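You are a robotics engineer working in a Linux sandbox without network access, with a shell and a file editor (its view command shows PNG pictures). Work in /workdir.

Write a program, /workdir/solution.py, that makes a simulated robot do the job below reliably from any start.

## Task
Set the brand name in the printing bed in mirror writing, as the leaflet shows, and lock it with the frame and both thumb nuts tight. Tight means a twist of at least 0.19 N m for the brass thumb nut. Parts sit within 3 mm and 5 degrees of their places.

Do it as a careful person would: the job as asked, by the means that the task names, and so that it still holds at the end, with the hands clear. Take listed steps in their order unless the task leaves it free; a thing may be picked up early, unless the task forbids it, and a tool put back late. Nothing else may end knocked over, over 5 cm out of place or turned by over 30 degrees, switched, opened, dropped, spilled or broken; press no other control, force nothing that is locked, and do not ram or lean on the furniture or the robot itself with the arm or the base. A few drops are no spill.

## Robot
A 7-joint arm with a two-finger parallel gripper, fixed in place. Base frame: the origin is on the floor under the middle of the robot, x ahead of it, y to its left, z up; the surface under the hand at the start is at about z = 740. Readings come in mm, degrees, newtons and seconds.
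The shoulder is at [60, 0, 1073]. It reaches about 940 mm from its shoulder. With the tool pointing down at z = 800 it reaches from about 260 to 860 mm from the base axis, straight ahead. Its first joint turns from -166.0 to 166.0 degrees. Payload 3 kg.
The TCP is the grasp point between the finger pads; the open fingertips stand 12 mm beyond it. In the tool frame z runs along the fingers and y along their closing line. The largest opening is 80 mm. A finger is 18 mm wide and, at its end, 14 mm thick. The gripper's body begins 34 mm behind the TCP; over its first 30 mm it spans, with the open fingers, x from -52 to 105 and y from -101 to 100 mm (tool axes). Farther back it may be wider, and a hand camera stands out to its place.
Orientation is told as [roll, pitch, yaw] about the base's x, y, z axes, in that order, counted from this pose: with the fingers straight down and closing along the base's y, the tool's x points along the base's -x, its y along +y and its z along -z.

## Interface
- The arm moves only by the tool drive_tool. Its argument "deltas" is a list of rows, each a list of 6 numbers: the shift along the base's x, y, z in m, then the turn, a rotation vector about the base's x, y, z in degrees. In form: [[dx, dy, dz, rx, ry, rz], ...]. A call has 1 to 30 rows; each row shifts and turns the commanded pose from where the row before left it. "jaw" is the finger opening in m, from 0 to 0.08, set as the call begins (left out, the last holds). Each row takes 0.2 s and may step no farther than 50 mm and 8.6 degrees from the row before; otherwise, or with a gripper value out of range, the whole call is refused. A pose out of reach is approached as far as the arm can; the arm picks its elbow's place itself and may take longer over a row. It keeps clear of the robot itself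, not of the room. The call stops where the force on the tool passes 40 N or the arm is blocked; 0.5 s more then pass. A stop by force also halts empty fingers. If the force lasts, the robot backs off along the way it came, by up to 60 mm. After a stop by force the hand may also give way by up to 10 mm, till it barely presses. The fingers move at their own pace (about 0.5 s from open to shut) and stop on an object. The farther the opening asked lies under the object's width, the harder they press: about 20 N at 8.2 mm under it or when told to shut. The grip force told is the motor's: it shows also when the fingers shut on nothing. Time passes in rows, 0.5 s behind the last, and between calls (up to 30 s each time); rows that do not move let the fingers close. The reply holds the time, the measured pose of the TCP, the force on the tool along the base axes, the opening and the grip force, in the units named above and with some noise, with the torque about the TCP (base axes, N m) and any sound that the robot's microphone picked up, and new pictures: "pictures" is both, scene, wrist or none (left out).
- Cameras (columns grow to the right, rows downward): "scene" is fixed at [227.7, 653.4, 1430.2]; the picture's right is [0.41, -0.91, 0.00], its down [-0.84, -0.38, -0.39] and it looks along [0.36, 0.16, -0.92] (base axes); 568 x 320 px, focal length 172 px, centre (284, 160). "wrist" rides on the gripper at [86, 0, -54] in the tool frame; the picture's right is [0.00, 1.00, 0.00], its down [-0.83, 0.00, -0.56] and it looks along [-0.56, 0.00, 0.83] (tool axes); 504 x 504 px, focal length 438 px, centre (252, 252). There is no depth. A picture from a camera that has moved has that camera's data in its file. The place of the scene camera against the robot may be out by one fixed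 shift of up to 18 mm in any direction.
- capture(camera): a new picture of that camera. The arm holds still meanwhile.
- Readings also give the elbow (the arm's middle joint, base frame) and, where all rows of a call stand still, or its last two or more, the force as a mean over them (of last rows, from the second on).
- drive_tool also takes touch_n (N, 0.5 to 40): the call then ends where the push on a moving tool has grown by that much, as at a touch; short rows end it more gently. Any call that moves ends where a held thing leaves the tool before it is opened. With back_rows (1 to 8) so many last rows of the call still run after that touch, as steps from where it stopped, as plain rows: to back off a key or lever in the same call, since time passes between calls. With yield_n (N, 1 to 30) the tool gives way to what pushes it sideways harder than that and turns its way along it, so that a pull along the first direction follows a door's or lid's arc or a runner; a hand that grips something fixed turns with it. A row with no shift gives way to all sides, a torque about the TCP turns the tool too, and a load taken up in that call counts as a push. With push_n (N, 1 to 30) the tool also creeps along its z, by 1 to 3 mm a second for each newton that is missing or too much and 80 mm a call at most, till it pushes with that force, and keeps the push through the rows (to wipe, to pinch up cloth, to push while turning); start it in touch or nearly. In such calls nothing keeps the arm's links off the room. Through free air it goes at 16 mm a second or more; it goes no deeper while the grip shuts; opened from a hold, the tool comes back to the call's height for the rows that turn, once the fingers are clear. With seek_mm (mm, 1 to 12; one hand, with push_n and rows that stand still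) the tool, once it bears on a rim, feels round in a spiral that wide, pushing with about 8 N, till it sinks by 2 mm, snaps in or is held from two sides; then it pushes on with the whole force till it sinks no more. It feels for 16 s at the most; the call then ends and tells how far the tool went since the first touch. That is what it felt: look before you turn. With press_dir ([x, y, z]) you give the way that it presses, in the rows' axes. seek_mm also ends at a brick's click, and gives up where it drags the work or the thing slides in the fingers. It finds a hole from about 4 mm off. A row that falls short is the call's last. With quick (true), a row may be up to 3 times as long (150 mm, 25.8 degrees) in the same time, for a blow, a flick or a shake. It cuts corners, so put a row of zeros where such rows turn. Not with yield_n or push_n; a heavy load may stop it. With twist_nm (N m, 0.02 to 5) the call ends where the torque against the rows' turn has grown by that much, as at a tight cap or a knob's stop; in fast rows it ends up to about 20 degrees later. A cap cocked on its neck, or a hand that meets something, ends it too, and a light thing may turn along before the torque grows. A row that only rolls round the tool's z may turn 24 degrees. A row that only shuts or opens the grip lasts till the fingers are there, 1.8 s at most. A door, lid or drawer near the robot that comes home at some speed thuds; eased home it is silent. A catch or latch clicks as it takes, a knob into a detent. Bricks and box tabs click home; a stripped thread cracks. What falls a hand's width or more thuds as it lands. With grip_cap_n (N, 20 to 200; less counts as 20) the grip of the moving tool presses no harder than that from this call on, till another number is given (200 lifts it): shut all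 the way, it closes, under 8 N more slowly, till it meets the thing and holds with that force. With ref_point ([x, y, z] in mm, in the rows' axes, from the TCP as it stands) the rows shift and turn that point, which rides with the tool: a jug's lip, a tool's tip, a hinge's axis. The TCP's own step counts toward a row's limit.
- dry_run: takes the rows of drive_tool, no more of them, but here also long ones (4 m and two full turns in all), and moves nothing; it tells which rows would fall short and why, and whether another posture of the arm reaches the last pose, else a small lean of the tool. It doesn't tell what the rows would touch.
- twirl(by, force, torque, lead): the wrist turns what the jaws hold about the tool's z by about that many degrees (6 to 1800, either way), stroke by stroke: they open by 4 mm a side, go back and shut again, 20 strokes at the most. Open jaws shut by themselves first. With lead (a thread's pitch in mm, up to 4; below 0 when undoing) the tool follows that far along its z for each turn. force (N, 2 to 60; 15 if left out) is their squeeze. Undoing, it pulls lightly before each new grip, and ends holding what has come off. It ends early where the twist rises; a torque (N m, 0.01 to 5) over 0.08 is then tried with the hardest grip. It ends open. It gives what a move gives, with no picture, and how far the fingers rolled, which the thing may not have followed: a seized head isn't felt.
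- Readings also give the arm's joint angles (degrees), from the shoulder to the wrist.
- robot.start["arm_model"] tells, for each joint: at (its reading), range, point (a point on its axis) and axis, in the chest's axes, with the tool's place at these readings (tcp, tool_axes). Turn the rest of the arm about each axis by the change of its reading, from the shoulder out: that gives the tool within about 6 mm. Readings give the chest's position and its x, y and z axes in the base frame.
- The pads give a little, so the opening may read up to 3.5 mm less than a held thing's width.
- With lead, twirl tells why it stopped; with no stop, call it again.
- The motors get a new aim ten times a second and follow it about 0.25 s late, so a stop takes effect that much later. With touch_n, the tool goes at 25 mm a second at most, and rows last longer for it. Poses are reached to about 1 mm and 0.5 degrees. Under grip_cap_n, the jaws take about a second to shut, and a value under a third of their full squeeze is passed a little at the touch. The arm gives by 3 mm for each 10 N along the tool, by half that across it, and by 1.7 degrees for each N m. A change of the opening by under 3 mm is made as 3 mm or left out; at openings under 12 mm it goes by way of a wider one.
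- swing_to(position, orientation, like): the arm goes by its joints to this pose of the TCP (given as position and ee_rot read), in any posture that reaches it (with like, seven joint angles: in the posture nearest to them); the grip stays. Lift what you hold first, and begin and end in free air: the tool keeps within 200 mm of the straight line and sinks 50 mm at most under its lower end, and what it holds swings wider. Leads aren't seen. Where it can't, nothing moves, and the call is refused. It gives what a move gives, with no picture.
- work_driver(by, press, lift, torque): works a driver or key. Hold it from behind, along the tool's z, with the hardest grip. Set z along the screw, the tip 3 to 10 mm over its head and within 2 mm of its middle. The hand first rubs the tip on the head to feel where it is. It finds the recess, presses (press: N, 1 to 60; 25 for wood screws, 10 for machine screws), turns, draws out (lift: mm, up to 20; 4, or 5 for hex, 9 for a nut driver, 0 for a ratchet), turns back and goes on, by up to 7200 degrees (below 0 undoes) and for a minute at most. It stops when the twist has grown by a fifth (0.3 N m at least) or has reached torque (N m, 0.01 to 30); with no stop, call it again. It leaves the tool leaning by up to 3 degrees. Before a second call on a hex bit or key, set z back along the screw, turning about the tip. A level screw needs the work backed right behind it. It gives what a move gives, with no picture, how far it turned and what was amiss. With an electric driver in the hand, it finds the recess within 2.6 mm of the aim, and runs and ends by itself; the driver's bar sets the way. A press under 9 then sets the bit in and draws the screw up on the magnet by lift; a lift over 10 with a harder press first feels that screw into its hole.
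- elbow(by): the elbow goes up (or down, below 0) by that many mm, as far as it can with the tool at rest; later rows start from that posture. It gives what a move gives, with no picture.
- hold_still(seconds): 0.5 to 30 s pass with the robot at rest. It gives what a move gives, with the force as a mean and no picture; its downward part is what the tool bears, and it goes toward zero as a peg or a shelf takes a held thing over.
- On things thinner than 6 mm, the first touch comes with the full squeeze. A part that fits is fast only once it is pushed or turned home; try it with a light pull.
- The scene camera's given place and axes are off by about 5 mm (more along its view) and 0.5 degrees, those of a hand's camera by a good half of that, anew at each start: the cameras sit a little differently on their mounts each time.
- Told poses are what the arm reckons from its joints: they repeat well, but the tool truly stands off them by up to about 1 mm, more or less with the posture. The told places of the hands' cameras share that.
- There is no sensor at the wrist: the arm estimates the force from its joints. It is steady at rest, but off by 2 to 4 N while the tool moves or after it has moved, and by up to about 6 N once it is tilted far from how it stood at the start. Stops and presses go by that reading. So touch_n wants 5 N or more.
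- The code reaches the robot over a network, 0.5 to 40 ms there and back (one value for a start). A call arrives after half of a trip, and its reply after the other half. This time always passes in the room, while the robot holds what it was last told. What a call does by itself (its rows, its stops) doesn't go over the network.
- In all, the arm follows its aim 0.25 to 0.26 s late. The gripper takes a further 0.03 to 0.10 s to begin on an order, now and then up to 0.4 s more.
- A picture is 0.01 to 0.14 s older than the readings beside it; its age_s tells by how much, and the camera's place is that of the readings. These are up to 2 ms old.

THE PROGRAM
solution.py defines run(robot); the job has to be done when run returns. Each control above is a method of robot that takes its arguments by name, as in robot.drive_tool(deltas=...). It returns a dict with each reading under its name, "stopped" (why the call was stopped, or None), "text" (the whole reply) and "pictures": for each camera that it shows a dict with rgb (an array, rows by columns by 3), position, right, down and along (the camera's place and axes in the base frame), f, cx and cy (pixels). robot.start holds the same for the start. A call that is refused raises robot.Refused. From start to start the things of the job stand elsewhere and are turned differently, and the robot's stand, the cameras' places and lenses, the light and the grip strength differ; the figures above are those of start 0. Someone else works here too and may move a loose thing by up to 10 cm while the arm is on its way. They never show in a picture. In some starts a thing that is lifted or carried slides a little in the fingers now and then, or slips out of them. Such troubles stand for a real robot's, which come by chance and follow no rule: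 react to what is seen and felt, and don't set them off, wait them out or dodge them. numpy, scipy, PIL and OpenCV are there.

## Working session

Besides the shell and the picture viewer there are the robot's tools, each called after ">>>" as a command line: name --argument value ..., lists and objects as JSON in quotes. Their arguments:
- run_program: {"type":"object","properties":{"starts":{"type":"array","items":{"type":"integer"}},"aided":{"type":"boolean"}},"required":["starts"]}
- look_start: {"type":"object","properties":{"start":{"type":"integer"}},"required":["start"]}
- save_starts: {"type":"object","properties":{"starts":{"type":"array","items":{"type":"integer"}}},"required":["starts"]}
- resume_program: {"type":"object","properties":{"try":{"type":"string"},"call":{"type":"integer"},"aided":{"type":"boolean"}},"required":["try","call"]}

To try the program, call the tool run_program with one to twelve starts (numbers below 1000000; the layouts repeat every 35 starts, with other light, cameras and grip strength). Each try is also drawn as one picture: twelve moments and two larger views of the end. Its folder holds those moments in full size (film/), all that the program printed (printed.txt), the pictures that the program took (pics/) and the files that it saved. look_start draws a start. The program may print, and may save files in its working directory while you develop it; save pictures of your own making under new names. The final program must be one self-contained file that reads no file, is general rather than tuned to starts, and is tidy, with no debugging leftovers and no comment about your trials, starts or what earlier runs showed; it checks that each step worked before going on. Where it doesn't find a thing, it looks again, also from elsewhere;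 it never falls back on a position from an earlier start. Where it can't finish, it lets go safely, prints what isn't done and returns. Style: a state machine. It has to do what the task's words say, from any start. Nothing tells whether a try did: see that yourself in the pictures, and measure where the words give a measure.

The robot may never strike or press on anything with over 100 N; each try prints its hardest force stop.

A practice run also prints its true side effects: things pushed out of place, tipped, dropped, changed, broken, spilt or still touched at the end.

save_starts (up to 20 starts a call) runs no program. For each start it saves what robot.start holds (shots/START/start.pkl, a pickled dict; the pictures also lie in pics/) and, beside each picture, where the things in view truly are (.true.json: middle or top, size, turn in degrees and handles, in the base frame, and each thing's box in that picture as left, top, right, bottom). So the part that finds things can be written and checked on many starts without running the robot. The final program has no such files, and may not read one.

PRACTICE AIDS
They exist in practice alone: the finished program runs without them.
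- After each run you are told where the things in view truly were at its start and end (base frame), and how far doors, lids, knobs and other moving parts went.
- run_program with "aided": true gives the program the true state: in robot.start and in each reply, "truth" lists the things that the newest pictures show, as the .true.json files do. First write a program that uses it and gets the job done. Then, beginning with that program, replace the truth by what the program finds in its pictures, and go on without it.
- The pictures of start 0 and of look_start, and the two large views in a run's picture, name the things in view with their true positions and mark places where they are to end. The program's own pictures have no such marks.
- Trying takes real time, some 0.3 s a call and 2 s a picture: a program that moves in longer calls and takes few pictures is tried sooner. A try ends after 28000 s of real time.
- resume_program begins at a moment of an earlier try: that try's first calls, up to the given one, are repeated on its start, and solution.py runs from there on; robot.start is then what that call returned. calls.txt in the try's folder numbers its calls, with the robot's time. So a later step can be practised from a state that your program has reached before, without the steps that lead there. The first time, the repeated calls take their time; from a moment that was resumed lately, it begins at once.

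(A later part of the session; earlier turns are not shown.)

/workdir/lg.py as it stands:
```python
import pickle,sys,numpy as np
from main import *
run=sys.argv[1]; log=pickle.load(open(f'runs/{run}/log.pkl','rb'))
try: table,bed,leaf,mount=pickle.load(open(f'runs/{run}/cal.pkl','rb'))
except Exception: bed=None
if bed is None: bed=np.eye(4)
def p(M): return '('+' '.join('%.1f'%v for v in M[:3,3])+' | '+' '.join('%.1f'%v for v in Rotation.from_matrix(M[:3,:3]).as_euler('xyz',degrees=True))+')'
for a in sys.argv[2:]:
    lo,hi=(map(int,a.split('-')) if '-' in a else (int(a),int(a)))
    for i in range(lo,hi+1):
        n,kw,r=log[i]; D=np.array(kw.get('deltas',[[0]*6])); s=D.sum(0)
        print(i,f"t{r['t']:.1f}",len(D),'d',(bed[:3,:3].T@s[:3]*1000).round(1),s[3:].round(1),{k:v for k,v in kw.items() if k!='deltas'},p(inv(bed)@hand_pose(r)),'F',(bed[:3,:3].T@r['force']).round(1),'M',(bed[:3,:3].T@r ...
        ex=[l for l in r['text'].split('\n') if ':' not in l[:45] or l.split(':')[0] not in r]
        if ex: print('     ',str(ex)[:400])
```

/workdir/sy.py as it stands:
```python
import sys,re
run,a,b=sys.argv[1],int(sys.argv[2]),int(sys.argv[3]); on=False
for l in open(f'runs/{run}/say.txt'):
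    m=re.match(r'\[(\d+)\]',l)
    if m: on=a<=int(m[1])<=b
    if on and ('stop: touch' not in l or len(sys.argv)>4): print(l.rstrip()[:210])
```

>>> run_program --starts '[141,144,147,150,153,156,159,162,165,168,171,174]' --aided true

```text
start 141: the program ran to its end; ended at 975 s after 546 calls; force stops 0; side effects: none; picture: runs/037_start141/film.png
truly, at the start (base frame, mm): letter m block middle [161.0, 644.0, 756.0], turned -80.0 degrees; letter a block middle [256.0, 496.0, 756.0], turned -93.0 degrees; letter r block middle [418.0, 405.0, 756.0], turned -107.0 degrees; letter l block middle [459.0, 317.0, 756.0], turned -95.0 degrees; letter i block middle [336.0, 480.0, 756.0], turned -4.0 degrees; letter c block middle [193.0, 537.0, 756.0], turned -26.0 degrees; letter o block middle [301.0, 424.0, 756.0], turned -67.0 degrees; letter t block middle [155.0, 828.0, 756.0], turned 111.0 degrees; locking frame middle [441.0, 622.0, 756.0], turned -45.0 degrees; brass thumb nut middle [243.0, 577.0, 747.0], turned -14.0 degrees; brass thumb nut middle [662.0, 581.0, 747.0], turned -102.0 degrees
truly, at the end (base frame, mm): letter m block middle [412.0, 518.0, 768.0], turned -45.0 degrees; letter a block middle [392.0, 538.0, 768.0], turned -45.0 degrees; letter r block middle [375.0, 555.0, 768.0], turned -45.0 degrees; letter l block middle [359.0, 571.0, 768.0], turned -45.0 degrees; letter i block middle [348.0, 582.0, 768.0], turned 135.0 degrees; letter c block middle [335.0, 595.0, 768.0], turned -45.0 degrees; letter o block middle [319.0, 611.0, 768.0], turned -45.0 degrees; letter t block middle [303.0, 627.0, 768.0], turned -45.0 degrees; locking frame middle [357.0, 571.0, 764.0], turned 135.0 degrees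; brass thumb nut middle [266.0, 664.0, 774.0], turned 36.0 degrees; brass thumb nut middle [450.0, 480.0, 774.0], turned -76.0 degrees; printing bed middle [358.0, 572.0, 759.0], turned -45.0 degrees; frame rest middle [440.0, 622.0, 747.0], turned -45.0 degrees; leaflet middle [501.0, 841.0, 873.0], turned -37.0 degrees
truly, parts that move: light switch rocker turns from -7 (shut) to 7 (open) degrees: 7 at the start, 7 to 7 on the way, 7 at the end
real 1260 cpu 29 calls 547

start 144: the program ran to its end; ended at 1032 s after 582 calls; force stops 0; side effects: none; picture: runs/037_start144/film.png
truly, at the start (base frame, mm): letter m block middle [151.0, 689.0, 756.0], turned 28.0 degrees; letter a block middle [220.0, 400.0, 756.0], turned 125.0 degrees; letter r block middle [379.0, 301.0, 756.0], turned 98.0 degrees; letter l block middle [575.0, 305.0, 756.0], turned 134.0 degrees; letter i block middle [422.0, 259.0, 756.0], turned -101.0 degrees; letter c block middle [303.0, 791.0, 756.0], turned -142.0 degrees; letter o block middle [525.0, 250.0, 756.0], turned 47.0 degrees; letter t block middle [32.0, 633.0, 756.0], turned -77.0 degrees; locking frame middle [447.0, 592.0, 756.0], turned 134.0 degrees; brass thumb nut middle [254.0, 480.0, 747.0], turned -136.0 degrees; brass thumb nut middle [322.0, 438.0, 747.0], turned -159.0 degrees; printing bed middle [359.0, 501.0, 759.0], turned -45.0 degrees; frame rest middle [410.0, 577.0, 747.0], turned -46.0 degrees
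truly, at the end (base frame, mm): letter m block middle [413.0, 447.0, 768.0], turned -45.0 degrees; letter a block middle [393.0, 467.0, 768.0], turned -45.0 degrees; letter r block middle [376.0, 484.0, 768.0], turned -45.0 degrees; letter l block middle [360.0, 499.0, 768.0], turned -45.0 degrees; letter i block middle [348.0, 510.0, 768.0], turned -45.0 degrees; letter c block middle [336.0, 523.0, 768.0], turned -45.0 degrees; letter o block middle [320.0, 540.0, 768.0], turned 135.0 degrees; letter t block middle [303.0, 557.0, 768.0], turned -45.0 degrees; locking frame middle [359.0, 500.0, 764.0], turned -45.0 degrees; brass thumb nut middle [267.0, 593.0, 774.0], turned -88.0 degrees; brass thumb nut middle [451.0, 408.0, 774.0], turned -139.0 degrees; printing bed middle [359.0, 500.0, 759.0], turned -45.0 degrees; frame rest middle [413.0, 570.0, 747.0], turned -45.0 degrees; leaflet middle [578.0, 758.0, 873.0], turned -51.0 degrees
real 1325 cpu 36 calls 583

start 147: the program ran to its end; ended at 973 s after 569 calls; force stops 0; side effects: none; picture: runs/037_start147/film.png
truly, at the start (base frame, mm): letter m block middle [512.0, 293.0, 756.0], turned 80.0 degrees; letter a block middle [468.0, 360.0, 756.0], turned -47.0 degrees; letter r block middle [381.0, 12.0, 756.0], turned -138.0 degrees; letter l block middle [434.0, -106.0, 756.0], turned 18.0 degrees; letter i block middle [340.0, -93.0, 756.0], turned 147.0 degrees; letter c block middle [431.0, 437.0, 756.0], turned -138.0 degrees; letter o block middle [528.0, -96.0, 756.0], turned -27.0 degrees; letter t block middle [640.0, 218.0, 756.0], turned -170.0 degrees; locking frame middle [613.0, -71.0, 756.0], turned -93.0 degrees; brass thumb nut middle [596.0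, 470.0, 747.0], turned 172.0 degrees; brass thumb nut middle [427.0, 164.0, 747.0], turned 39.0 degrees; printing bed middle [508.0, 100.0, 759.0], turned -90.0 degrees; frame rest middle [610.0, 53.0, 747.0], turned -92.0 degrees; pour cone middle [418.0, 540.0, 758.0], turned 180.0 degrees; corner post middle [518.0, 550.0, 775.0], turned -90.0 degrees
truly, at the end (base frame, mm): letter m block middle [507.0, 24.0, 768.0], turned -90.0 degrees; letter a block middle [507.0, 52.0, 768.0], turned -90.0 degrees; letter r block middle [507.0, 76.0, 768.0], turned -90.0 degrees; letter l block middle [507.0, 98.0, 768.0], turned -90.0 degrees; letter i block middle [507.0, 114.0, 768.0], turned -90.0 degrees; letter c block middle [507.0, 132.0, 768.0], turned -90.0 degrees; letter o block middle [507.0, 155.0, 768.0], turned 90.0 degrees; letter t block middle [507.0, 178.0, 768.0], turned -90.0 degrees; locking frame middle [506.0, 99.0, 764.0], turned -90.0 degrees; brass thumb nut middle [507.0, 229.0, 774.0], turned 115.0 degrees; brass thumb nut middle [506.0, -31.0, 774.0], turned 63.0 degrees; printing bed middle [507.0, 99.0, 759.0], turned -90.0 degrees; frame rest middle [610.0, 53.0, 747.0], turned -92.0 degrees; leaflet middle [836.0, 50.0, 873.0], turned -97.0 degrees
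real 1232 cpu 31 calls 570

start 150: the program ran to its end; ended at 975 s after 552 calls; force stops 0; side effects: none; picture: runs/037_start150/film.png
truly, at the start (base frame, mm): letter m block middle [140.0, 552.0, 756.0], turned -180.0 degrees; letter a block middle [225.0, 586.0, 756.0], turned -1.0 degrees; letter r block middle [584.0, 265.0, 756.0], turned -124.0 degrees; letter l block middle [604.0, 379.0, 756.0], turned -38.0 degrees; letter c block middle [140.0, 794.0, 756.0], turned 47.0 degrees; letter o block middle [388.0, 272.0, 756.0], turned 74.0 degrees; letter t block middle [290.0, 709.0, 756.0], turned 103.0 degrees; locking frame middle [470.0, 534.0, 756.0], turned -45.0 degrees; brass thumb nut middle [252.0, 431.0, 747.0], turned 104.0 degrees; brass thumb nut middle [555.0, 340.0, 747.0], turned -172.0 degrees; pour cone middle [20.0, 713.0, 758.0], turned -135.0 degrees; printing bed middle [394.0, 465.0, 759.0], turned -45.0 degrees
truly, at the end (base frame, mm): letter m block middle [446.0, 412.0, 768.0], turned -45.0 degrees; letter a block middle [427.0, 432.0, 768.0], turned -45.0 degrees; letter r block middle [410.0, 449.0, 768.0], turned -45.0 degrees; letter l block middle [394.0, 465.0, 768.0], turned -45.0 degrees; letter i block middle [382.0, 476.0, 768.0], turned 135.0 degrees; letter c block middle [370.0, 489.0, 768.0], turned -46.0 degrees; letter o block middle [354.0, 505.0, 768.0], turned 134.0 degrees; letter t block middle [338.0, 522.0, 768.0], turned -46.0 degrees; locking frame middle [393.0, 465.0, 764.0], turned 135.0 degrees; brass thumb nut middle [302.0, 558.0, 774.0], turned -70.0 degrees; brass thumb nut middle [485.0, 373.0, 774.0], turned -126.0 degrees; printing bed middle [393.0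, 465.0, 759.0], turned -45.0 degrees; frame rest middle [470.0, 533.0, 747.0], turned -45.0 degrees; leaflet middle [596.0, 677.0, 873.0], turned -47.0 degrees
truly, parts that move: light switch rocker turns from -7 (shut) to 7 (open) degrees: 7 at the start, 7 to 7 on the way, 7 at the end
real 1238 cpu 31 calls 553

start 153: the program ran to its end; ended at 1128 s after 611 calls; force stops 0; side effects: none; picture: runs/037_start153/film.png
truly, at the start (base frame, mm): letter m block middle [228.0, 460.0, 756.0], turned 129.0 degrees; letter a block middle [142.0, 735.0, 756.0], turned -70.0 degrees; letter r block middle [524.0, 230.0, 756.0], turned -147.0 degrees; letter l block middle [599.0, 339.0, 756.0], turned -71.0 degrees; letter i block middle [675.0, 302.0, 756.0], turned 164.0 degrees; letter c block middle [170.0, 536.0, 756.0], turned 149.0 degrees; letter o block middle [633.0, 496.0, 756.0], turned 177.0 degrees; letter t block middle [310.0, 333.0, 756.0], turned -48.0 degrees; locking frame middle [436.0, 615.0, 754.0], turned 149.0 degrees; brass thumb nut middle [597.0, 445.0, 747.0], turned 129.0 degrees; printing bed middle [394.0, 465.0, 759.0], turned -45.0 degrees; frame rest middle [479.0, 572.0, 747.0], turned -46.0 degrees
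truly, at the end (base frame, mm): letter m block middle [447.0, 412.0, 768.0], turned -45.0 degrees; letter a block middle [428.0, 432.0, 768.0], turned -45.0 degrees; letter r block middle [411.0, 449.0, 768.0], turned -45.0 degrees; letter l block middle [396.0, 465.0, 768.0], turned -45.0 degrees; letter i block middle [384.0, 476.0, 768.0], turned -45.0 degrees; letter c block middle [371.0, 488.0, 768.0], turned -45.0 degrees; letter o block middle [355.0, 505.0, 768.0], turned -45.0 degrees; letter t block middle [338.0, 522.0, 768.0], turned -46.0 degrees; locking frame middle [394.0, 466.0, 764.0], turned -45.0 degrees; brass thumb nut middle [302.0, 558.0, 774.0], turned 149.0 degrees; brass thumb nut middle [486.0, 373.0, 774.0], turned 149.0 degrees; printing bed middle [394.0, 466.0, 759.0], turned -45.0 degrees; frame rest middle [478.0, 572.0, 747.0], turned -46.0 degrees; leaflet middle [592.0, 751.0, 873.0], turned -49.0 degrees
truly, parts that move: light switch rocker turns from -7 (shut) to 7 (open) degrees: 7 at the start, 7 to 7 on the way, 7 at the end
real 1386 cpu 42 calls 612

start 156: the program ran to its end; ended at 877 s after 527 calls; force stops 0; side effects: none; picture: runs/037_start156/film.png
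truly, at the start (base frame, mm): letter m block middle [136.0, 524.0, 756.0], turned 89.0 degrees; letter a block middle [208.0, 337.0, 756.0], turned 113.0 degrees; letter r block middle [486.0, 215.0, 756.0], turned -67.0 degrees; letter l block middle [578.0, 400.0, 756.0], turned -99.0 degrees; letter i block middle [545.0, 309.0, 756.0], turned 68.0 degrees; letter c block middle [265.0, 394.0, 756.0], turned -157.0 degrees; letter o block middle [317.0, 293.0, 756.0], turned -46.0 degrees; letter t block middle [181.0, 443.0, 756.0], turned -133.0 degrees; locking frame middle [397.0, 550.0, 756.0], turned -36.0 degrees; brass thumb nut middle [70.0, 646.0, 747.0], turned 52.0 degrees; brass thumb nut middle [423.0, 161.0, 747.0], turned -134.0 degrees; printing bed middle [359.0, 430.0, 759.0], turned -45.0 degrees; frame rest middle [397.0, 550.0, 747.0], turned -36.0 degrees; pour cone middle [-16.0, 677.0, 758.0], turned -135.0 degrees; corner post middle [48.0, 755.0, 775.0], turned -45.0 degrees
truly, at the end (base frame, mm): letter m block middle [412.0, 376.0, 768.0], turned -46.0 degrees; letter a block middle [392.0, 396.0, 768.0], turned -46.0 degrees; letter r block middle [375.0, 413.0, 768.0], turned -46.0 degrees; letter l block middle [360.0, 428.0, 768.0], turned -46.0 degrees; letter i block middle [349.0, 440.0, 768.0], turned 134.0 degrees; letter c block middle [336.0, 452.0, 768.0], turned -46.0 degrees; letter o block middle [320.0, 469.0, 768.0], turned -46.0 degrees; letter t block middle [304.0, 486.0, 768.0], turned -47.0 degrees; locking frame middle [359.0, 429.0, 764.0], turned 134.0 degrees; brass thumb nut middle [268.0, 523.0, 774.0], turned -4.0 degrees; brass thumb nut middle [449.0, 336.0, 774.0], turned -96.0 degrees;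 printing bed middle [359.0, 429.0, 759.0], turned -46.0 degrees; frame rest middle [398.0, 551.0, 747.0], turned -36.0 degrees; leaflet middle [591.0, 700.0, 873.0], turned -40.0 degrees
real 1206 cpu 23 calls 528

start 159: the program ran to its end; ended at 1151 s after 610 calls; force stops 1, the hardest at 40 N; side effects: none; picture: runs/037_start159/film.png
truly, at the start (base frame, mm): letter m block middle [539.0, 582.0, 756.0], turned -133.0 degrees; letter a block middle [567.0, 421.0, 756.0], turned 164.0 degrees; letter r block middle [834.0, 43.0, 756.0], turned 88.0 degrees; letter l block middle [495.0, 163.0, 756.0], turned -92.0 degrees; letter i block middle [551.0, 29.0, 756.0], turned -75.0 degrees; letter c block middle [536.0, 215.0, 756.0], turned 67.0 degrees; letter o block middle [803.0, -75.0, 756.0], turned 20.0 degrees; letter t block middle [518.0, 327.0, 756.0], turned -45.0 degrees; locking frame middle [825.0, 227.0, 751.0], turned 94.0 degrees; brass thumb nut middle [646.0, 481.0, 747.0], turned -38.0 degrees; brass thumb nut middle [578.0, 269.0, 747.0], turned 68.0 degrees; printing bed middle [658.0, 200.0, 759.0], turned -90.0 degrees; corner post middle [668.0, 650.0, 775.0], turned -90.0 degrees
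truly, at the end (base frame, mm): letter m block middle [658.0, 124.0, 768.0], turned -90.0 degrees; letter a block middle [658.0, 152.0, 768.0], turned -90.0 degrees; letter r block middle [658.0, 176.0, 768.0], turned -90.0 degrees; letter l block middle [658.0, 198.0, 768.0], turned -90.0 degrees; letter i block middle [657.0, 214.0, 768.0], turned 90.0 degrees; letter c block middle [657.0, 232.0, 768.0], turned -90.0 degrees; letter o block middle [658.0, 256.0, 768.0], turned 89.0 degrees; letter t block middle [658.0, 279.0, 768.0], turned -90.0 degrees; locking frame middle [658.0, 199.0, 764.0], turned 90.0 degrees; brass thumb nut middle [658.0, 69.0, 774.0], turned -53.0 degrees; brass thumb nut middle [658.0, 329.0, 774.0], turned 112.0 degrees; printing bed middle [658.0, 199.0, 759.0], turned -90.0 degrees; frame rest middle [773.0, 199.0, 747.0], turned -90.0 degrees; leaflet middle [986.0, 200.0, 873.0], turned -90.0 degrees
real 1426 cpu 42 calls 611

start 162: the program ran to its end; ended at 949 s after 552 calls; force stops 0; side effects: none; picture: runs/037_start162/film.png
truly, at the start (base frame, mm): letter m block middle [266.0, 552.0, 756.0], turned -137.0 degrees; letter a block middle [263.0, 428.0, 756.0], turned 100.0 degrees; letter r block middle [466.0, 315.0, 756.0], turned 10.0 degrees; letter l block middle [601.0, 379.0, 756.0], turned -38.0 degrees; letter i block middle [569.0, 404.0, 756.0], turned 125.0 degrees; letter c block middle [207.0, 689.0, 756.0], turned -45.0 degrees; letter o block middle [392.0, 408.0, 756.0], turned 114.0 degrees; locking frame middle [466.0, 626.0, 756.0], turned -40.0 degrees; brass thumb nut middle [278.0, 780.0, 747.0], turned 83.0 degrees; brass thumb nut middle [319.0, 394.0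, 747.0], turned -176.0 degrees; printing bed middle [394.0, 536.0, 759.0], turned -45.0 degrees; pour cone middle [20.0, 783.0, 758.0], turned -135.0 degrees; corner post middle [83.0, 861.0, 775.0], turned -45.0 degrees
truly, at the end (base frame, mm): letter m block middle [447.0, 482.0, 768.0], turned -45.0 degrees; letter a block middle [427.0, 503.0, 768.0], turned -45.0 degrees; letter r block middle [410.0, 520.0, 768.0], turned -45.0 degrees; letter l block middle [395.0, 535.0, 768.0], turned -45.0 degrees; letter i block middle [383.0, 547.0, 768.0], turned 135.0 degrees; letter c block middle [371.0, 559.0, 768.0], turned -45.0 degrees; letter o block middle [354.0, 576.0, 768.0], turned 135.0 degrees; letter t block middle [338.0, 592.0, 768.0], turned -46.0 degrees; locking frame middle [393.0, 535.0, 764.0], turned 135.0 degrees; brass thumb nut middle [302.0, 629.0, 774.0], turned 81.0 degrees; brass thumb nut middle [485.0, 444.0, 774.0], turned -172.0 degrees; printing bed middle [393.0, 536.0, 759.0], turned -45.0 degrees; frame rest middle [466.0, 627.0, 747.0], turned -40.0 degrees; leaflet middle [694.0, 675.0, 873.0], turned -48.0 degrees
real 1211 cpu 28 calls 553

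start 165: the program ran to its end; ended at 911 s after 533 calls; force stops 2, the hardest at 40 N; side effects: none; picture: runs/037_start165/film.png
truly, at the start (base frame, mm): letter m block middle [76.0, 621.0, 756.0], turned -94.0 degrees; letter a block middle [195.0, 697.0, 756.0], turned -128.0 degrees; letter r block middle [331.0, 147.0, 756.0], turned -17.0 degrees; letter l block middle [405.0, 212.0, 756.0], turned 17.0 degrees; letter i block middle [208.0, 248.0, 756.0], turned 74.0 degrees; letter c block middle [172.0, 316.0, 756.0], turned -134.0 degrees; letter o block middle [182.0, 416.0, 756.0], turned 73.0 degrees; letter t block middle [-27.0, 637.0, 756.0], turned 0.0 degrees; locking frame middle [500.0, 364.0, 752.0], turned 130.0 degrees; brass thumb nut middle [48.0, 481.0, 747.0], turned -166.0 degrees; brass thumb nut middle [340.0, 251.0, 747.0], turned 46.0 degrees; pour cone middle [-86.0, 677.0, 758.0], turned -135.0 degrees; corner post middle [-23.0, 755.0, 775.0], turned -45.0 degrees; printing bed middle [288.0, 430.0, 759.0], turned -45.0 degrees; corner post middle [34.0, 812.0, 775.0], turned -45.0 degrees; corner post middle [-79.0, 812.0, 775.0], turned -45.0 degrees
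truly, at the end (base frame, mm): letter m block middle [341.0, 376.0, 768.0], turned -45.0 degrees; letter a block middle [322.0, 396.0, 768.0], turned -45.0 degrees; letter r block middle [304.0, 413.0, 768.0], turned -45.0 degrees; letter l block middle [289.0, 429.0, 768.0], turned -45.0 degrees; letter i block middle [277.0, 440.0, 768.0], turned 135.0 degrees; letter c block middle [265.0, 453.0, 768.0], turned -45.0 degrees; letter o block middle [249.0, 470.0, 768.0], turned 134.0 degrees; letter t block middle [233.0, 486.0, 768.0], turned -46.0 degrees; locking frame middle [288.0, 430.0, 764.0], turned -46.0 degrees; brass thumb nut middle [197.0, 522.0, 774.0], turned -179.0 degrees; brass thumb nut middle [379.0, 337.0, 774.0], turned 74.0 degrees; printing bed middle [288.0, 430.0, 759.0], turned -46.0 degrees; frame rest middle [370.0, 512.0, 747.0], turned -45.0 degrees; leaflet middle [583.0, 597.0, 873.0], turned -59.0 degrees
truly, parts that move: light switch rocker turns from -7 (shut) to 7 (open) degrees: 7 at the start, 7 to 7 on the way, 7 at the end
real 1147 cpu 25 calls 534

start 168: the program ran to its end; ended at 1088 s after 597 calls; force stops 1, the hardest at 40 N; side effects: none; picture: runs/037_start168/film.png
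truly, at the start (base frame, mm): letter m block middle [116.0, 654.0, 756.0], turned -166.0 degrees; letter a block middle [277.0, 429.0, 756.0], turned 151.0 degrees; letter r block middle [577.0, 368.0, 756.0], turned -77.0 degrees; letter l block middle [527.0, 223.0, 756.0], turned -64.0 degrees; letter i block middle [353.0, 331.0, 756.0], turned -3.0 degrees; letter c block middle [196.0, 538.0, 756.0], turned 138.0 degrees; letter o block middle [707.0, 445.0, 756.0], turned 13.0 degrees; letter t block middle [296.0, 712.0, 756.0], turned -115.0 degrees; locking frame middle [501.0, 553.0, 756.0], turned 151.0 degrees; brass thumb nut middle [356.0, 734.0, 747.0], turned 58.0 degrees; brass thumb nut middle [414.0, 238.0, 747.0], turned -117.0 degrees
truly, at the end (base frame, mm): letter m block middle [411.0, 447.0, 768.0], turned -45.0 degrees; letter a block middle [392.0, 467.0, 768.0], turned -45.0 degrees; letter r block middle [375.0, 484.0, 768.0], turned -45.0 degrees; letter l block middle [360.0, 500.0, 768.0], turned -45.0 degrees; letter i block middle [348.0, 511.0, 768.0], turned 135.0 degrees; letter c block middle [336.0, 524.0, 768.0], turned -45.0 degrees; letter o block middle [319.0, 540.0, 768.0], turned 135.0 degrees; letter t block middle [303.0, 557.0, 768.0], turned -46.0 degrees; locking frame middle [358.0, 501.0, 764.0], turned -45.0 degrees; brass thumb nut middle [267.0, 593.0, 774.0], turned 80.0 degrees; brass thumb nut middle [449.0, 408.0, 774.0], turned -94.0 degrees; printing bed middle [358.0, 501.0, 759.0], turned -45.0 degrees; frame rest middle [481.0, 532.0, 747.0], turned -36.0 degrees; leaflet middle [592.0, 743.0, 873.0], turned -46.0 degrees
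real 1358 cpu 34 calls 598

start 171: the program ran to its end; ended at 932 s after 534 calls; force stops 0; side effects: none; picture: runs/037_start171/film.png
truly, at the start (base frame, mm): letter m block middle [84.0, 755.0, 756.0], turned 10.0 degrees; letter a block middle [226.0, 652.0, 756.0], turned -72.0 degrees; letter r block middle [610.0, 448.0, 756.0], turned 41.0 degrees; letter l block middle [647.0, 393.0, 756.0], turned 150.0 degrees; letter i block middle [361.0, 354.0, 756.0], turned -43.0 degrees; letter c block middle [289.0, 493.0, 756.0], turned -20.0 degrees; letter o block middle [524.0, 349.0, 756.0], turned 159.0 degrees; letter t block middle [164.0, 750.0, 756.0], turned 139.0 degrees; locking frame middle [484.0, 651.0, 756.0], turned 131.0 degrees; brass thumb nut middle [129.0, 655.0, 747.0], turned -151.0 degrees; brass thumb nut middle [692.0, 457.0, 747.0], turned -33.0 degrees; printing bed middle [395.0, 536.0, 759.0], turned -45.0 degrees; pour cone middle [20.0, 783.0, 758.0], turned -135.0 degrees
truly, at the end (base frame, mm): letter m block middle [448.0, 482.0, 768.0], turned -45.0 degrees; letter a block middle [429.0, 502.0, 768.0], turned -45.0 degrees; letter r block middle [411.0, 519.0, 768.0], turned -45.0 degrees; letter l block middle [396.0, 535.0, 768.0], turned -45.0 degrees; letter i block middle [384.0, 546.0, 768.0], turned -45.0 degrees; letter c block middle [372.0, 559.0, 768.0], turned -45.0 degrees; letter o block middle [356.0, 575.0, 768.0], turned -45.0 degrees; letter t block middle [340.0, 591.0, 768.0], turned -45.0 degrees; locking frame middle [395.0, 535.0, 764.0], turned -46.0 degrees; brass thumb nut middle [303.0, 628.0, 774.0], turned -144.0 degrees; brass thumb nut middle [486.0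, 443.0, 774.0], turned -5.0 degrees; printing bed middle [395.0, 536.0, 759.0], turned -45.0 degrees; frame rest middle [487.0, 636.0, 747.0], turned -36.0 degrees; leaflet middle [681.0, 749.0, 873.0], turned -46.0 degrees
truly, parts that move: light switch rocker turns from -7 (shut) to 7 (open) degrees: 7 at the start, 7 to 7 on the way, 7 at the end
real 1221 cpu 30 calls 535

start 174: the program ran to its end; ended at 976 s after 558 calls; force stops 1, the hardest at 40 N; side effects: none; picture: runs/037_start174/film.png
truly, at the start (base frame, mm): letter m block middle [57.0, 513.0, 756.0], turned -124.0 degrees; letter a block middle [28.0, 737.0, 756.0], turned 99.0 degrees; letter r block middle [242.0, 343.0, 756.0], turned 141.0 degrees; letter l block middle [199.0, 293.0, 756.0], turned 51.0 degrees; letter i block middle [599.0, 330.0, 756.0], turned 93.0 degrees; letter c block middle [173.0, 697.0, 756.0], turned -115.0 degrees; letter o block middle [449.0, 183.0, 756.0], turned 76.0 degrees; letter t block middle [136.0, 366.0, 756.0], turned 36.0 degrees; locking frame middle [347.0, 505.0, 756.0], turned 141.0 degrees; brass thumb nut middle [92.0, 428.0, 747.0], turned 155.0 degrees; brass thumb nut middle [256.0, 235.0, 747.0], turned -5.0 degrees; pour cone middle [-86.0, 677.0, 758.0], turned -135.0 degrees; corner post middle [-23.0, 755.0, 775.0], turned -45.0 degrees; corner post middle [34.0, 812.0, 775.0], turned -45.0 degrees; doughnut pattern middle [-154.0, 745.0, 749.0], turned -135.0 degrees; corner post middle [-79.0, 812.0, 775.0], turned -45.0 degrees
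truly, at the end (base frame, mm): letter m block middle [341.0, 375.0, 768.0], turned -45.0 degrees; letter a block middle [322.0, 395.0, 768.0], turned -45.0 degrees; letter r block middle [304.0, 413.0, 768.0], turned -45.0 degrees; letter l block middle [289.0, 428.0, 768.0], turned -45.0 degrees; letter i block middle [277.0, 439.0, 768.0], turned 135.0 degrees; letter c block middle [265.0, 452.0, 768.0], turned -45.0 degrees; letter o block middle [249.0, 469.0, 768.0], turned 134.0 degrees; letter t block middle [233.0, 485.0, 768.0], turned -46.0 degrees; locking frame middle [288.0, 429.0, 764.0], turned -45.0 degrees; brass thumb nut middle [197.0, 522.0, 774.0], turned 165.0 degrees; brass thumb nut middle [379.0, 337.0, 774.0], turned -14.0 degrees; printing bed middle [288.0, 429.0, 759.0], turned -45.0 degrees; frame rest middle [357.0, 519.0, 747.0], turned -43.0 degrees; leaflet middle [486.0, 687.0, 873.0], turned -30.0 degrees
real 1308 cpu 37 calls 559
```

```bash
cd /workdir; grep -E '!!|NO|jiggle|SEARCH|silh|stop: [^t]' runs/037*/say.txt | sed 's/runs.037_start//; s/.say.txt//; s/the commanded pose is now the measured one//' | cut -c1-200
```

```text
141:[195] SEARCH frame t=436
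144:[223] SEARCH frame t=514
147:[72]     stop: stopped in row 5: the held thing left the tool;  [427.3, 38.9, 827.6] [0.2, -0.1, -0.5] 0.0 
147:[72]   !! Setback the arm was stopped on its way
147:[75] SEARCH R t=182
147:[158]   !! Setback the part 'C' isn't where it was
147:[161] SEARCH C t=381
147:[229] SEARCH frame t=529
150:[206] SEARCH frame t=508
153:[151]     stop: stopped in row 13: the held thing left the tool;  [264.9, 512.8, 828.5] [-1.8, 0.4, 0.0] 0.0 
153:[151]   !! Setback the arm was stopped on its way
153:[154] SEARCH C t=341
153:[159]     silhouette 4 like 0.94 tilt 43
153:[204]   !! Setback the part 'O' isn't where it was
153:[207] SEARCH O t=478
153:[267] SEARCH frame t=622
153:[302]     stop: stopped in row 5: the held thing left the tool;  [597.1, 444.7, 805.2] [-1.7, -0.8, -0.4] 0.0 
153:[302]   !! Setback the part 'first nut' wasn't lifted
153:[305] SEARCH first nut t=706
156:[191] SEARCH frame t=418
159:[89]     stop: stopped in row 5: the held thing left the tool;  [834.2, 42.3, 819.0] [-1.0, 0.3, 0.0] 0.0 
159:[89]   !! Setback the part 'R' wasn't lifted
159:[92] SEARCH R t=220
159:[236] SEARCH frame t=560
159:[248]     stop: stopped in row 22: the force on the tool passed its limit at 40 N (the readings are from after the stop); the  [592.1, -31.4, 754.1] [-0.2, 0.3, -3.5] 53.4 
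159:[262]     stop: stopped in row 11: the held thing left the tool;  [666.2, 138.2, 827.9] [-1.6, 0.3, 0.4] 0.0 
159:[262]   !! Setback the arm was stopped on its way
159:[265] SEARCH frame t=635
162:[199] SEARCH frame t=448
165:[187] SEARCH frame t=437
165:[203]     stop: stopped in row 9: the force on the tool passed its limit at 40 N (the readings are from after the stop); the c [300.2, 418.7, 774.4] [1.2, 1.3, 1.6] 55.4 
165:[322]     stop: stopped in row 7: the force on the tool passed its limit at 40 N (the readings are from after the stop); the c [379.9, 338.1, 782.7] [0.0, 1.0, 0.8] 23.8 
168:[110]     stop: stopped in row 7: the held thing left the tool;  [355.3, 376.4, 828.1] [-0.1, 0.0, -2.8] 0.0 
168:[110]   !! Setback the arm was stopped on its way
168:[113] SEARCH I t=273
168:[125]     stop: stopped in row 5: the held thing left the tool;  [355.8, 358.2, 827.8] [-0.4, 1.3, -1.2] 0.0 
168:[125]   !! Setback the part 'I' wasn't lifted
168:[128] SEARCH I t=316
168:[152]   !! Setback the part 'C' isn't where it was
168:[155] SEARCH C t=391
168:[245] SEARCH frame t=608
168:[339]     stop: stopped in row 10: the force on the tool passed its limit at 40 N (the readings are from after the stop); the  [451.1, 408.4, 783.9] [-1.3, 0.0, -1.4] 24.1 
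171:[198] SEARCH frame t=481
174:[205] SEARCH frame t=482
174:[230]   !! Setback the part 'first nut' wasn't gripped
174:[233] SEARCH first nut t=558
174:[335]     stop: stopped in row 7: the force on the tool passed its limit at 40 N (the readings are from after the stop); the c [380.1, 338.1, 782.8] [-0.8, 0.2, 1.1] 23.8 
```

```bash
cd /workdir; python3 lg.py 037_start159 244-251 | cut -c1-200; echo; python3 lg.py 037_start165 198-206 | cut -c1-200; echo;  python3 lg.py 037_start165 306-334 | cut -c1-200; python3 sy.py 037_start165 225 345 | grep -E 'stroke|twist' | cut -c1-220
```

```text
244 t587.9 1 d [ 0.  -0.   0.6] [-0.  0. -0.] {} (91.2 176.2 18.5 | -0.0 -2.0 94.3) F [-1.2 -1.  -0.2] M [-0.01 -0.09 -0.17] w 66.0  
245 t589.3 1 d [0. 0. 0.] [0. 0. 0.] {'jaw': 0.0} (91.2 176.2 18.4 | -0.0 -2.0 94.3) F [-1.  -1.1 -0.1] M [-0.04 -0.19 -0.07] w 53.4  
246 t591.0 6 d [ 0.   0.  75.9] [-0.  0.  0.] {} (91.1 176.0 93.9 | -0.2 -2.0 94.3) F [-0.4 -0.8 -0.7] M [ 0.01 -0.24 -0.12] w 53.4  
247 t595.5 16 d [ 140.  -241.    -6.6] [ -5.5  -7.2 -84.1] {} (230.7 -65.1 86.7 | -0.2 -11.6 10.6) F [-1.4  0.3 -0.9] M [-0.11 -0.19 -0.16] w 53.4  
248 t600.3 23 d [  0.2   0.1 -79.6] [-0.1 -0.1 -0.2] {'touch_n': 7.0} (230.7 -65.4 13.7 | -0.2 -12.1 10.0) F [-0.3 -0.2 -3.5] M [-0.32 -0.12 -0.06] w 53.4 STOP 
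249 t601.2 1 d [0. 0. 0.] [0. 0. 0.] {'jaw': 0.0658} (230.6 -64.7 14.1 | 0.0 -12.1 10.0) F [-0.6  0.3 -2.4] M [-0.07  0.06 -0.01] w 65.6  
250 t602.9 6 d [-2.5 -0.4 11.7] [ 0. -0.  0.] {'touch_n': 10.0} (228.4 -65.2 25.6 | 0.1 -12.1 10.0) F [-0.7  0.4 -1.8] M [-0.13 -0.21 -0.23] w 65.6  
251 t604.0 3 d [-12.   -2.1  56.7] [-0. -0.  0.] {} (216.2 -68.2 82.1 | -0.0 -12.2 10.0) F [-1.1 -0.3 -1.1] M [ 0.07 -0.06 -0.18] w 65.6  

198 t475.3 30 d [-163.2 -106.1  -12.4] [  1.7  -1.6 185.3] {'pictures': 'wrist'} (15.4 1.2 82.6 | -0.4 -0.3 -179.6) F [-1.1  1.5  0.2] M [-0.18  0.05  0.11] w 55.4  
199 t477.9 10 d [  0.9  -0.2 -27.6] [-0.2  0.3  0. ] {'touch_n': 7.0} (16.9 0.9 55.1 | -0.4 -0.3 -179.6) F [-2.   0.8  1.2] M [-0.17  0.05  0.09] w 55.4  
200 t478.6 1 d [-0.1 -0.1  0. ] [-0.1  0.1  0.1] {} (16.9 1.2 55.0 | 0.0 -0.5 -179.1) F [-0.1  0.6  0.2] M [-0.18  0.22  0.02] w 55.4  
201 t479.3 1 d [-0.1 -0.2  0.1] [-0.  -0.1 -0.2] {} (17.0 0.5 55.6 | -0.2 0.1 -179.6) F [-0.4  0.1  0.9] M [-0.22  0.23  0.  ] w 55.4  
202 t480.0 1 d [-0.2  0.1 -0.2] [0.1 0.2 0.1] {} (16.6 0.7 55.1 | -0.1 -0.4 -179.5) F [-1.3  0.6 -0.6] M [-0.13  0.03  0.03] w 55.4  
203 t482.4 10 d [  0.    0.  -26.5] [-0.  0. -0.] {'touch_n': 7.0} (16.3 0.9 34.1 | 0.0 -0.2 -179.4) F [-0.1  1.8  1.6] M [-0.16  0.14  0.15] w 55.4 STOP 
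204 t483.3 1 d [0. 0. 0.] [0. 0. 0.] {'jaw': 0.068} (16.4 0.6 34.2 | 0.0 -0.2 -179.5) F [-1.8  0.4  2. ] M [-0.19  0.05  0.07] w 68.4  
205 t485.0 6 d [ 0.  0. 12.] [ 0.  0. -0.] {'touch_n': 10.0} (16.4 0.1 45.9 | 0.0 -0.2 -179.4) F [-1.3 -0.   1.6] M [-0.12  0.13 -0.07] w 68.4  
206 t486.1 3 d [ 0.2  0.  58. ] [ 0. -0. -0.] {} (16.8 -0.1 104.0 | 0.0 -0.2 -179.5) F [-1.2  0.6  1. ] M [-0.35 -0.04 -0.04] w 68.4  

306 t623.3 9 d [0. 0. 0.] [   0.4    0.4 -200.1] {} (129.7 1.1 42.6 | 0.1 0.0 48.7) F [-3.  -2.1  1.5] M [-0.35  0.01  0.08] w 23.8  
307 t624.0 1 d [0. 0. 0.] [  0.   0. -10.] {} (129.7 1.2 42.7 | 0.0 0.0 39.2) F [-1.8 -0.2  2.3] M [-0.16  0.03  0.38] w 24.2  
308 t624.8 1 d [0. 0. 0.] [  0.   0. -10.] {} (129.6 1.3 42.7 | 0.0 -0.1 29.0) F [-0.1  0.8  2. ] M [-0.16  0.08  0.21] w 24.2  
309 t625.7 1 d [0. 0. 0.] [0. 0. 0.] {'jaw': 0.037} (129.6 1.3 42.7 | 0.0 -0.1 28.9) F [-0.4  1.2  1.8] M [-0.21  0.05  0.05] w 37.2  
310 t628.2 10 d [0. 0. 0.] [ -0.3   0.  221.3] {} (130.3 2.0 42.6 | 0.3 0.0 -109.5) F [-0.4  0.8  0.7] M [-0.15  0.29 -0.01] w 37.2  
311 t629.0 1 d [-0.   0.1  0.8] [0.1 0.1 0. ] {} (130.1 1.3 43.4 | -0.2 0.0 -109.9) F [-0.2  1.3  0.7] M [-0.17  0.28  0.  ] w 37.2  
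312 t630.1 1 d [0. 0. 0.] [0. 0. 0.] {'jaw': 0.0, 'grip_cap_n': 30.0} (130.1 1.3 43.3 | -0.2 0.0 -109.9) F [-0.5  1.5  0.7] M [-0.07  0.4   0.03] w 24.0  
313 t630.8 1 d [ 0.   0.  -0.7] [ 0. -0. -0.] {} (130.0 1.3 43.3 | -0.1 0.0 -109.8) F [-0.8  1.1  2.4] M [-0.27  0.11  0.07] w 24.0  
314 t633.1 9 d [0. 0. 0.] [-2.000e-01  4.000e-01 -2.023e+02] {} (130.6 1.1 42.6 | 0.1 -0.1 47.3) F [2.2 0.7 0.1] M [-0.04  0.15 -0.13] w 24.0  
315 t633.8 1 d [0. 0. 0.] [  0.   0. -10.] {} (130.6 1.1 42.6 | 0.0 -0.1 38.0) F [ 1.5 -1.6  1.1] M [0.06 0.06 0.36] w 24.2  
316 t634.5 1 d [0. 0. 0.] [  0.   0. -10.] {} (130.1 0.8 42.6 | 0.2 0.1 28.0) F [ 1.5 -2.   1.5] M [-0.02  0.18  0.3 ] w 24.2  
317 t635.5 1 d [0. 0. 0.] [0. 0. 0.] {'jaw': 0.037} (129.1 1.3 42.4 | 0.2 0.1 28.0) F [-1.6  0.8  1. ] M [-0.04  0.15  0.11] w 37.4  
318 t638.2 10 d [0. 0. 0.] [  0.   -0.7 221. ] {} (129.8 1.7 43.2 | -0.1 0.2 -110.9) F [-1.2  0.2  0.7] M [-0.15 -0.01  0.21] w 37.4  
319 t638.9 1 d [0.3 0.3 0.6] [-0.2  0.1 -0. ] {} (129.9 1.4 43.0 | -0.1 0.2 -111.1) F [-0.6  0.8  0.2] M [-0.2   0.03  0.22] w 37.4  
320 t640.2 1 d [0. 0. 0.] [0. 0. 0.] {'jaw': 0.0, 'grip_cap_n': 30.0} (130.2 1.0 42.9 | 0.0 0.2 -111.1) F [-0.4  1.   0.6] M [-0.32 -0.05  0.23] w 24.0  
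321 t640.9 1 d [ 0.   0.  -0.7] [-0.  0.  0.] {} (130.2 1.0 42.9 | 0.0 0.2 -111.0) F [-1.1  1.8  0.6] M [-0.28 -0.07  0.28] w 24.0  
322 t642.8 9 d [0. 0. 0.] [   0.5    0.3 -201. ] {} (129.7 1.3 42.4 | 0.2 -0.1 132.2) F [-0.7  0.7  0.8] M [-0.34  0.3   0.21] w 23.8 STOP 
323 t643.5 1 d [0. 0. 0.] [ -0.   0. -10.] {} (129.6 1.7 42.4 | 0.2 -0.2 122.2) F [-1.9  1.7  1.1] M [-0.11 -0.09  0.07] w 24.2  
324 t644.2 1 d [0. 0. 0.] [ -0.   0. -10.] {} (129.8 1.6 42.4 | 0.2 -0.3 112.1) F [-2.5  0.3  1.3] M [ 0.06 -0.11 -0.06] w 24.2  
325 t644.9 1 d [0. 0. 0.] [0. 0. 0.] {'jaw': 0.037} (129.8 1.6 42.4 | 0.2 -0.3 112.1) F [-2.2 -0.4  1.3] M [-0.04  0.04 -0.03] w 37.2  
326 t646.8 7 d [0. 0. 0.] [  0.2  -0.8 151.5] {} (130.0 0.9 42.4 | -0.3 0.2 -96.0) F [-0.1  0.7  1.4] M [-0.28 -0.01  0.04] w 37.2  
327 t647.5 1 d [0.1 0.5 1.1] [-0.3 -0.1 -0. ] {} (129.7 2.2 43.6 | -0.3 0.2 -96.6) F [-0.6  0.6  0.7] M [-0.36 -0.1  -0.15] w 37.2  
328 t649.2 1 d [0. 0. 0.] [0. 0. 0.] {'jaw': 0.0} (130.3 2.2 43.7 | 0.0 0.3 -96.7) F [0.3 2.7 1.2] M [-0.22 -0.31 -0.05] w 24.0  
329 t649.9 1 d [0. 0. 0.] [ 0.  0. -5.] {} (130.3 1.6 43.7 | -0.1 0.0 -101.5) F [0.6 1.4 1.7] M [-0.18  0.06  0.01] w 23.8  
330 t650.8 1 d [0. 0. 0.] [0. 0. 0.] {'jaw': 0.037} (130.3 1.6 43.7 | -0.1 0.0 -101.6) F [-0.2  1.5  1.1] M [-0.17  0.04 -0.08] w 36.7  
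331 t651.9 1 d [0. 0. 0.] [0. 0. 0.] {'jaw': 0.0} (130.3 1.6 43.7 | -0.1 0.0 -101.6) F [-0.1  1.5  1.4] M [-0.2   0.11 -0.04] w 23.8  
332 t652.7 1 d [0. 0. 0.] [-0.  0. -5.] {} (130.5 1.7 43.7 | 0.0 0.0 -106.4) F [ 1.8 -1.6  1.5] M [0.11 0.06 0.24] w 23.8  
333 t653.6 1 d [0. 0. 0.] [0. 0. 0.] {'jaw': 0.037} (129.6 2.3 43.4 | 0.0 0.0 -106.4) F [-1.   0.6  0.2] M [-0.01 -0.01  0.03] w 36.7  
334 t654.7 1 d [0. 0. 0.] [0. 0. 0.] {'jaw': 0.0} (130.5 1.6 43.6 | 0.0 -0.1 -106.4) F [ 2.2 -1.6  1.4] M [ 0.01  0.16 -0.07] w 23.8  
[228]     stroke False [24.2, 24.2, 24.2, 24.2, 24.2] [0.13, 0.15, 0.27, 0.23, 0.11] [1.4, -3.4, 4.1] [381.0, 337.7, 786.8] 26.3
[236]     stroke False [24.2, 24.2, 24.2, 24.2, 24.2] [0.08, 0.12, 0.09, 0.12, 0.17] [0.2, -0.7, 1.0] [380.3, 337.9, 783.1] 27.3
[244]     stroke False [24.2, 24.2, 24.2, 24.2, 24.2] [0.17, 0.16, 0.11, 0.13, 0.15] [-0.5, 1.5, 1.9] [380.5, 338.0, 782.5] 27.5
[252]     stroke False [23.8, 23.8, 23.8, 23.8, 23.8] [-0.02, -0.02, 0.09, 0.1, 0.05] [-0.2, -1.4, 1.6] [380.7, 338.0, 783.4] 28.0
[260]     stroke False [24.2, 24.2, 24.2, 24.2, 24.2] [0.05, 0.05, 0.12, 0.17, -0.11] [-0.5, 1.2, 1.9] [380.8, 337.9, 783.6] 27.5
[268]     stroke False [24.0, 24.0, 24.0, 24.0, 24.0] [0.13, 0.13, 0.27, 0.13, 0.2] [0.5, 1.0, 1.2] [380.4, 338.1, 782.8] 26.8
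[276]     stroke False [24.0, 24.0, 23.8, 23.8, 23.8] [-0.14, -0.13, 0.12, -0.02, -0.04] [0.3, 0.3, 1.2] [380.1, 338.2, 783.2] 26.1
[284]     stroke False [24.2, 24.2, 24.2, 24.2, 24.2] [0.05, 0.06, -0.11, 0.06, 0.06] [0.7, 1.4, 0.6] [380.4, 338.0, 783.5] 27.6
[292]     stroke False [23.8, 23.8, 23.8, 23.8, 23.8] [-0.05, -0.02, -0.11, 0.26, 0.15] [3.2, 0.6, 1.6] [381.3, 337.8, 782.6] 26.8
[300]     stroke False [24.2, 24.2, 24.2, 24.2, 24.2] [0.12, 0.13, 0.0, 0.11, 0.05] [-0.8, 1.8, 1.6] [380.6, 338.1, 783.1] 27.6
[308]     stroke True [24.0, 24.0, 23.8, 24.2, 24.2] [0.07, 0.1, 0.08, 0.38, 0.21] [0.5, 0.7, 2.0] [379.8, 338.1, 783.0] 25.8
[316]     stroke True [24.0, 24.0, 24.0, 24.2, 24.2] [0.03, 0.07, -0.13, 0.36, 0.3] [-0.4, -2.5, 1.5] [379.8, 337.4, 782.9] 24.6
[324]     stroke True [24.0, 24.0, 23.8, 24.2, 24.2] [0.23, 0.28, 0.21, 0.07, -0.06] [-1.6, 2.0, 1.3] [380.2, 338.2, 782.7] 25.6
```

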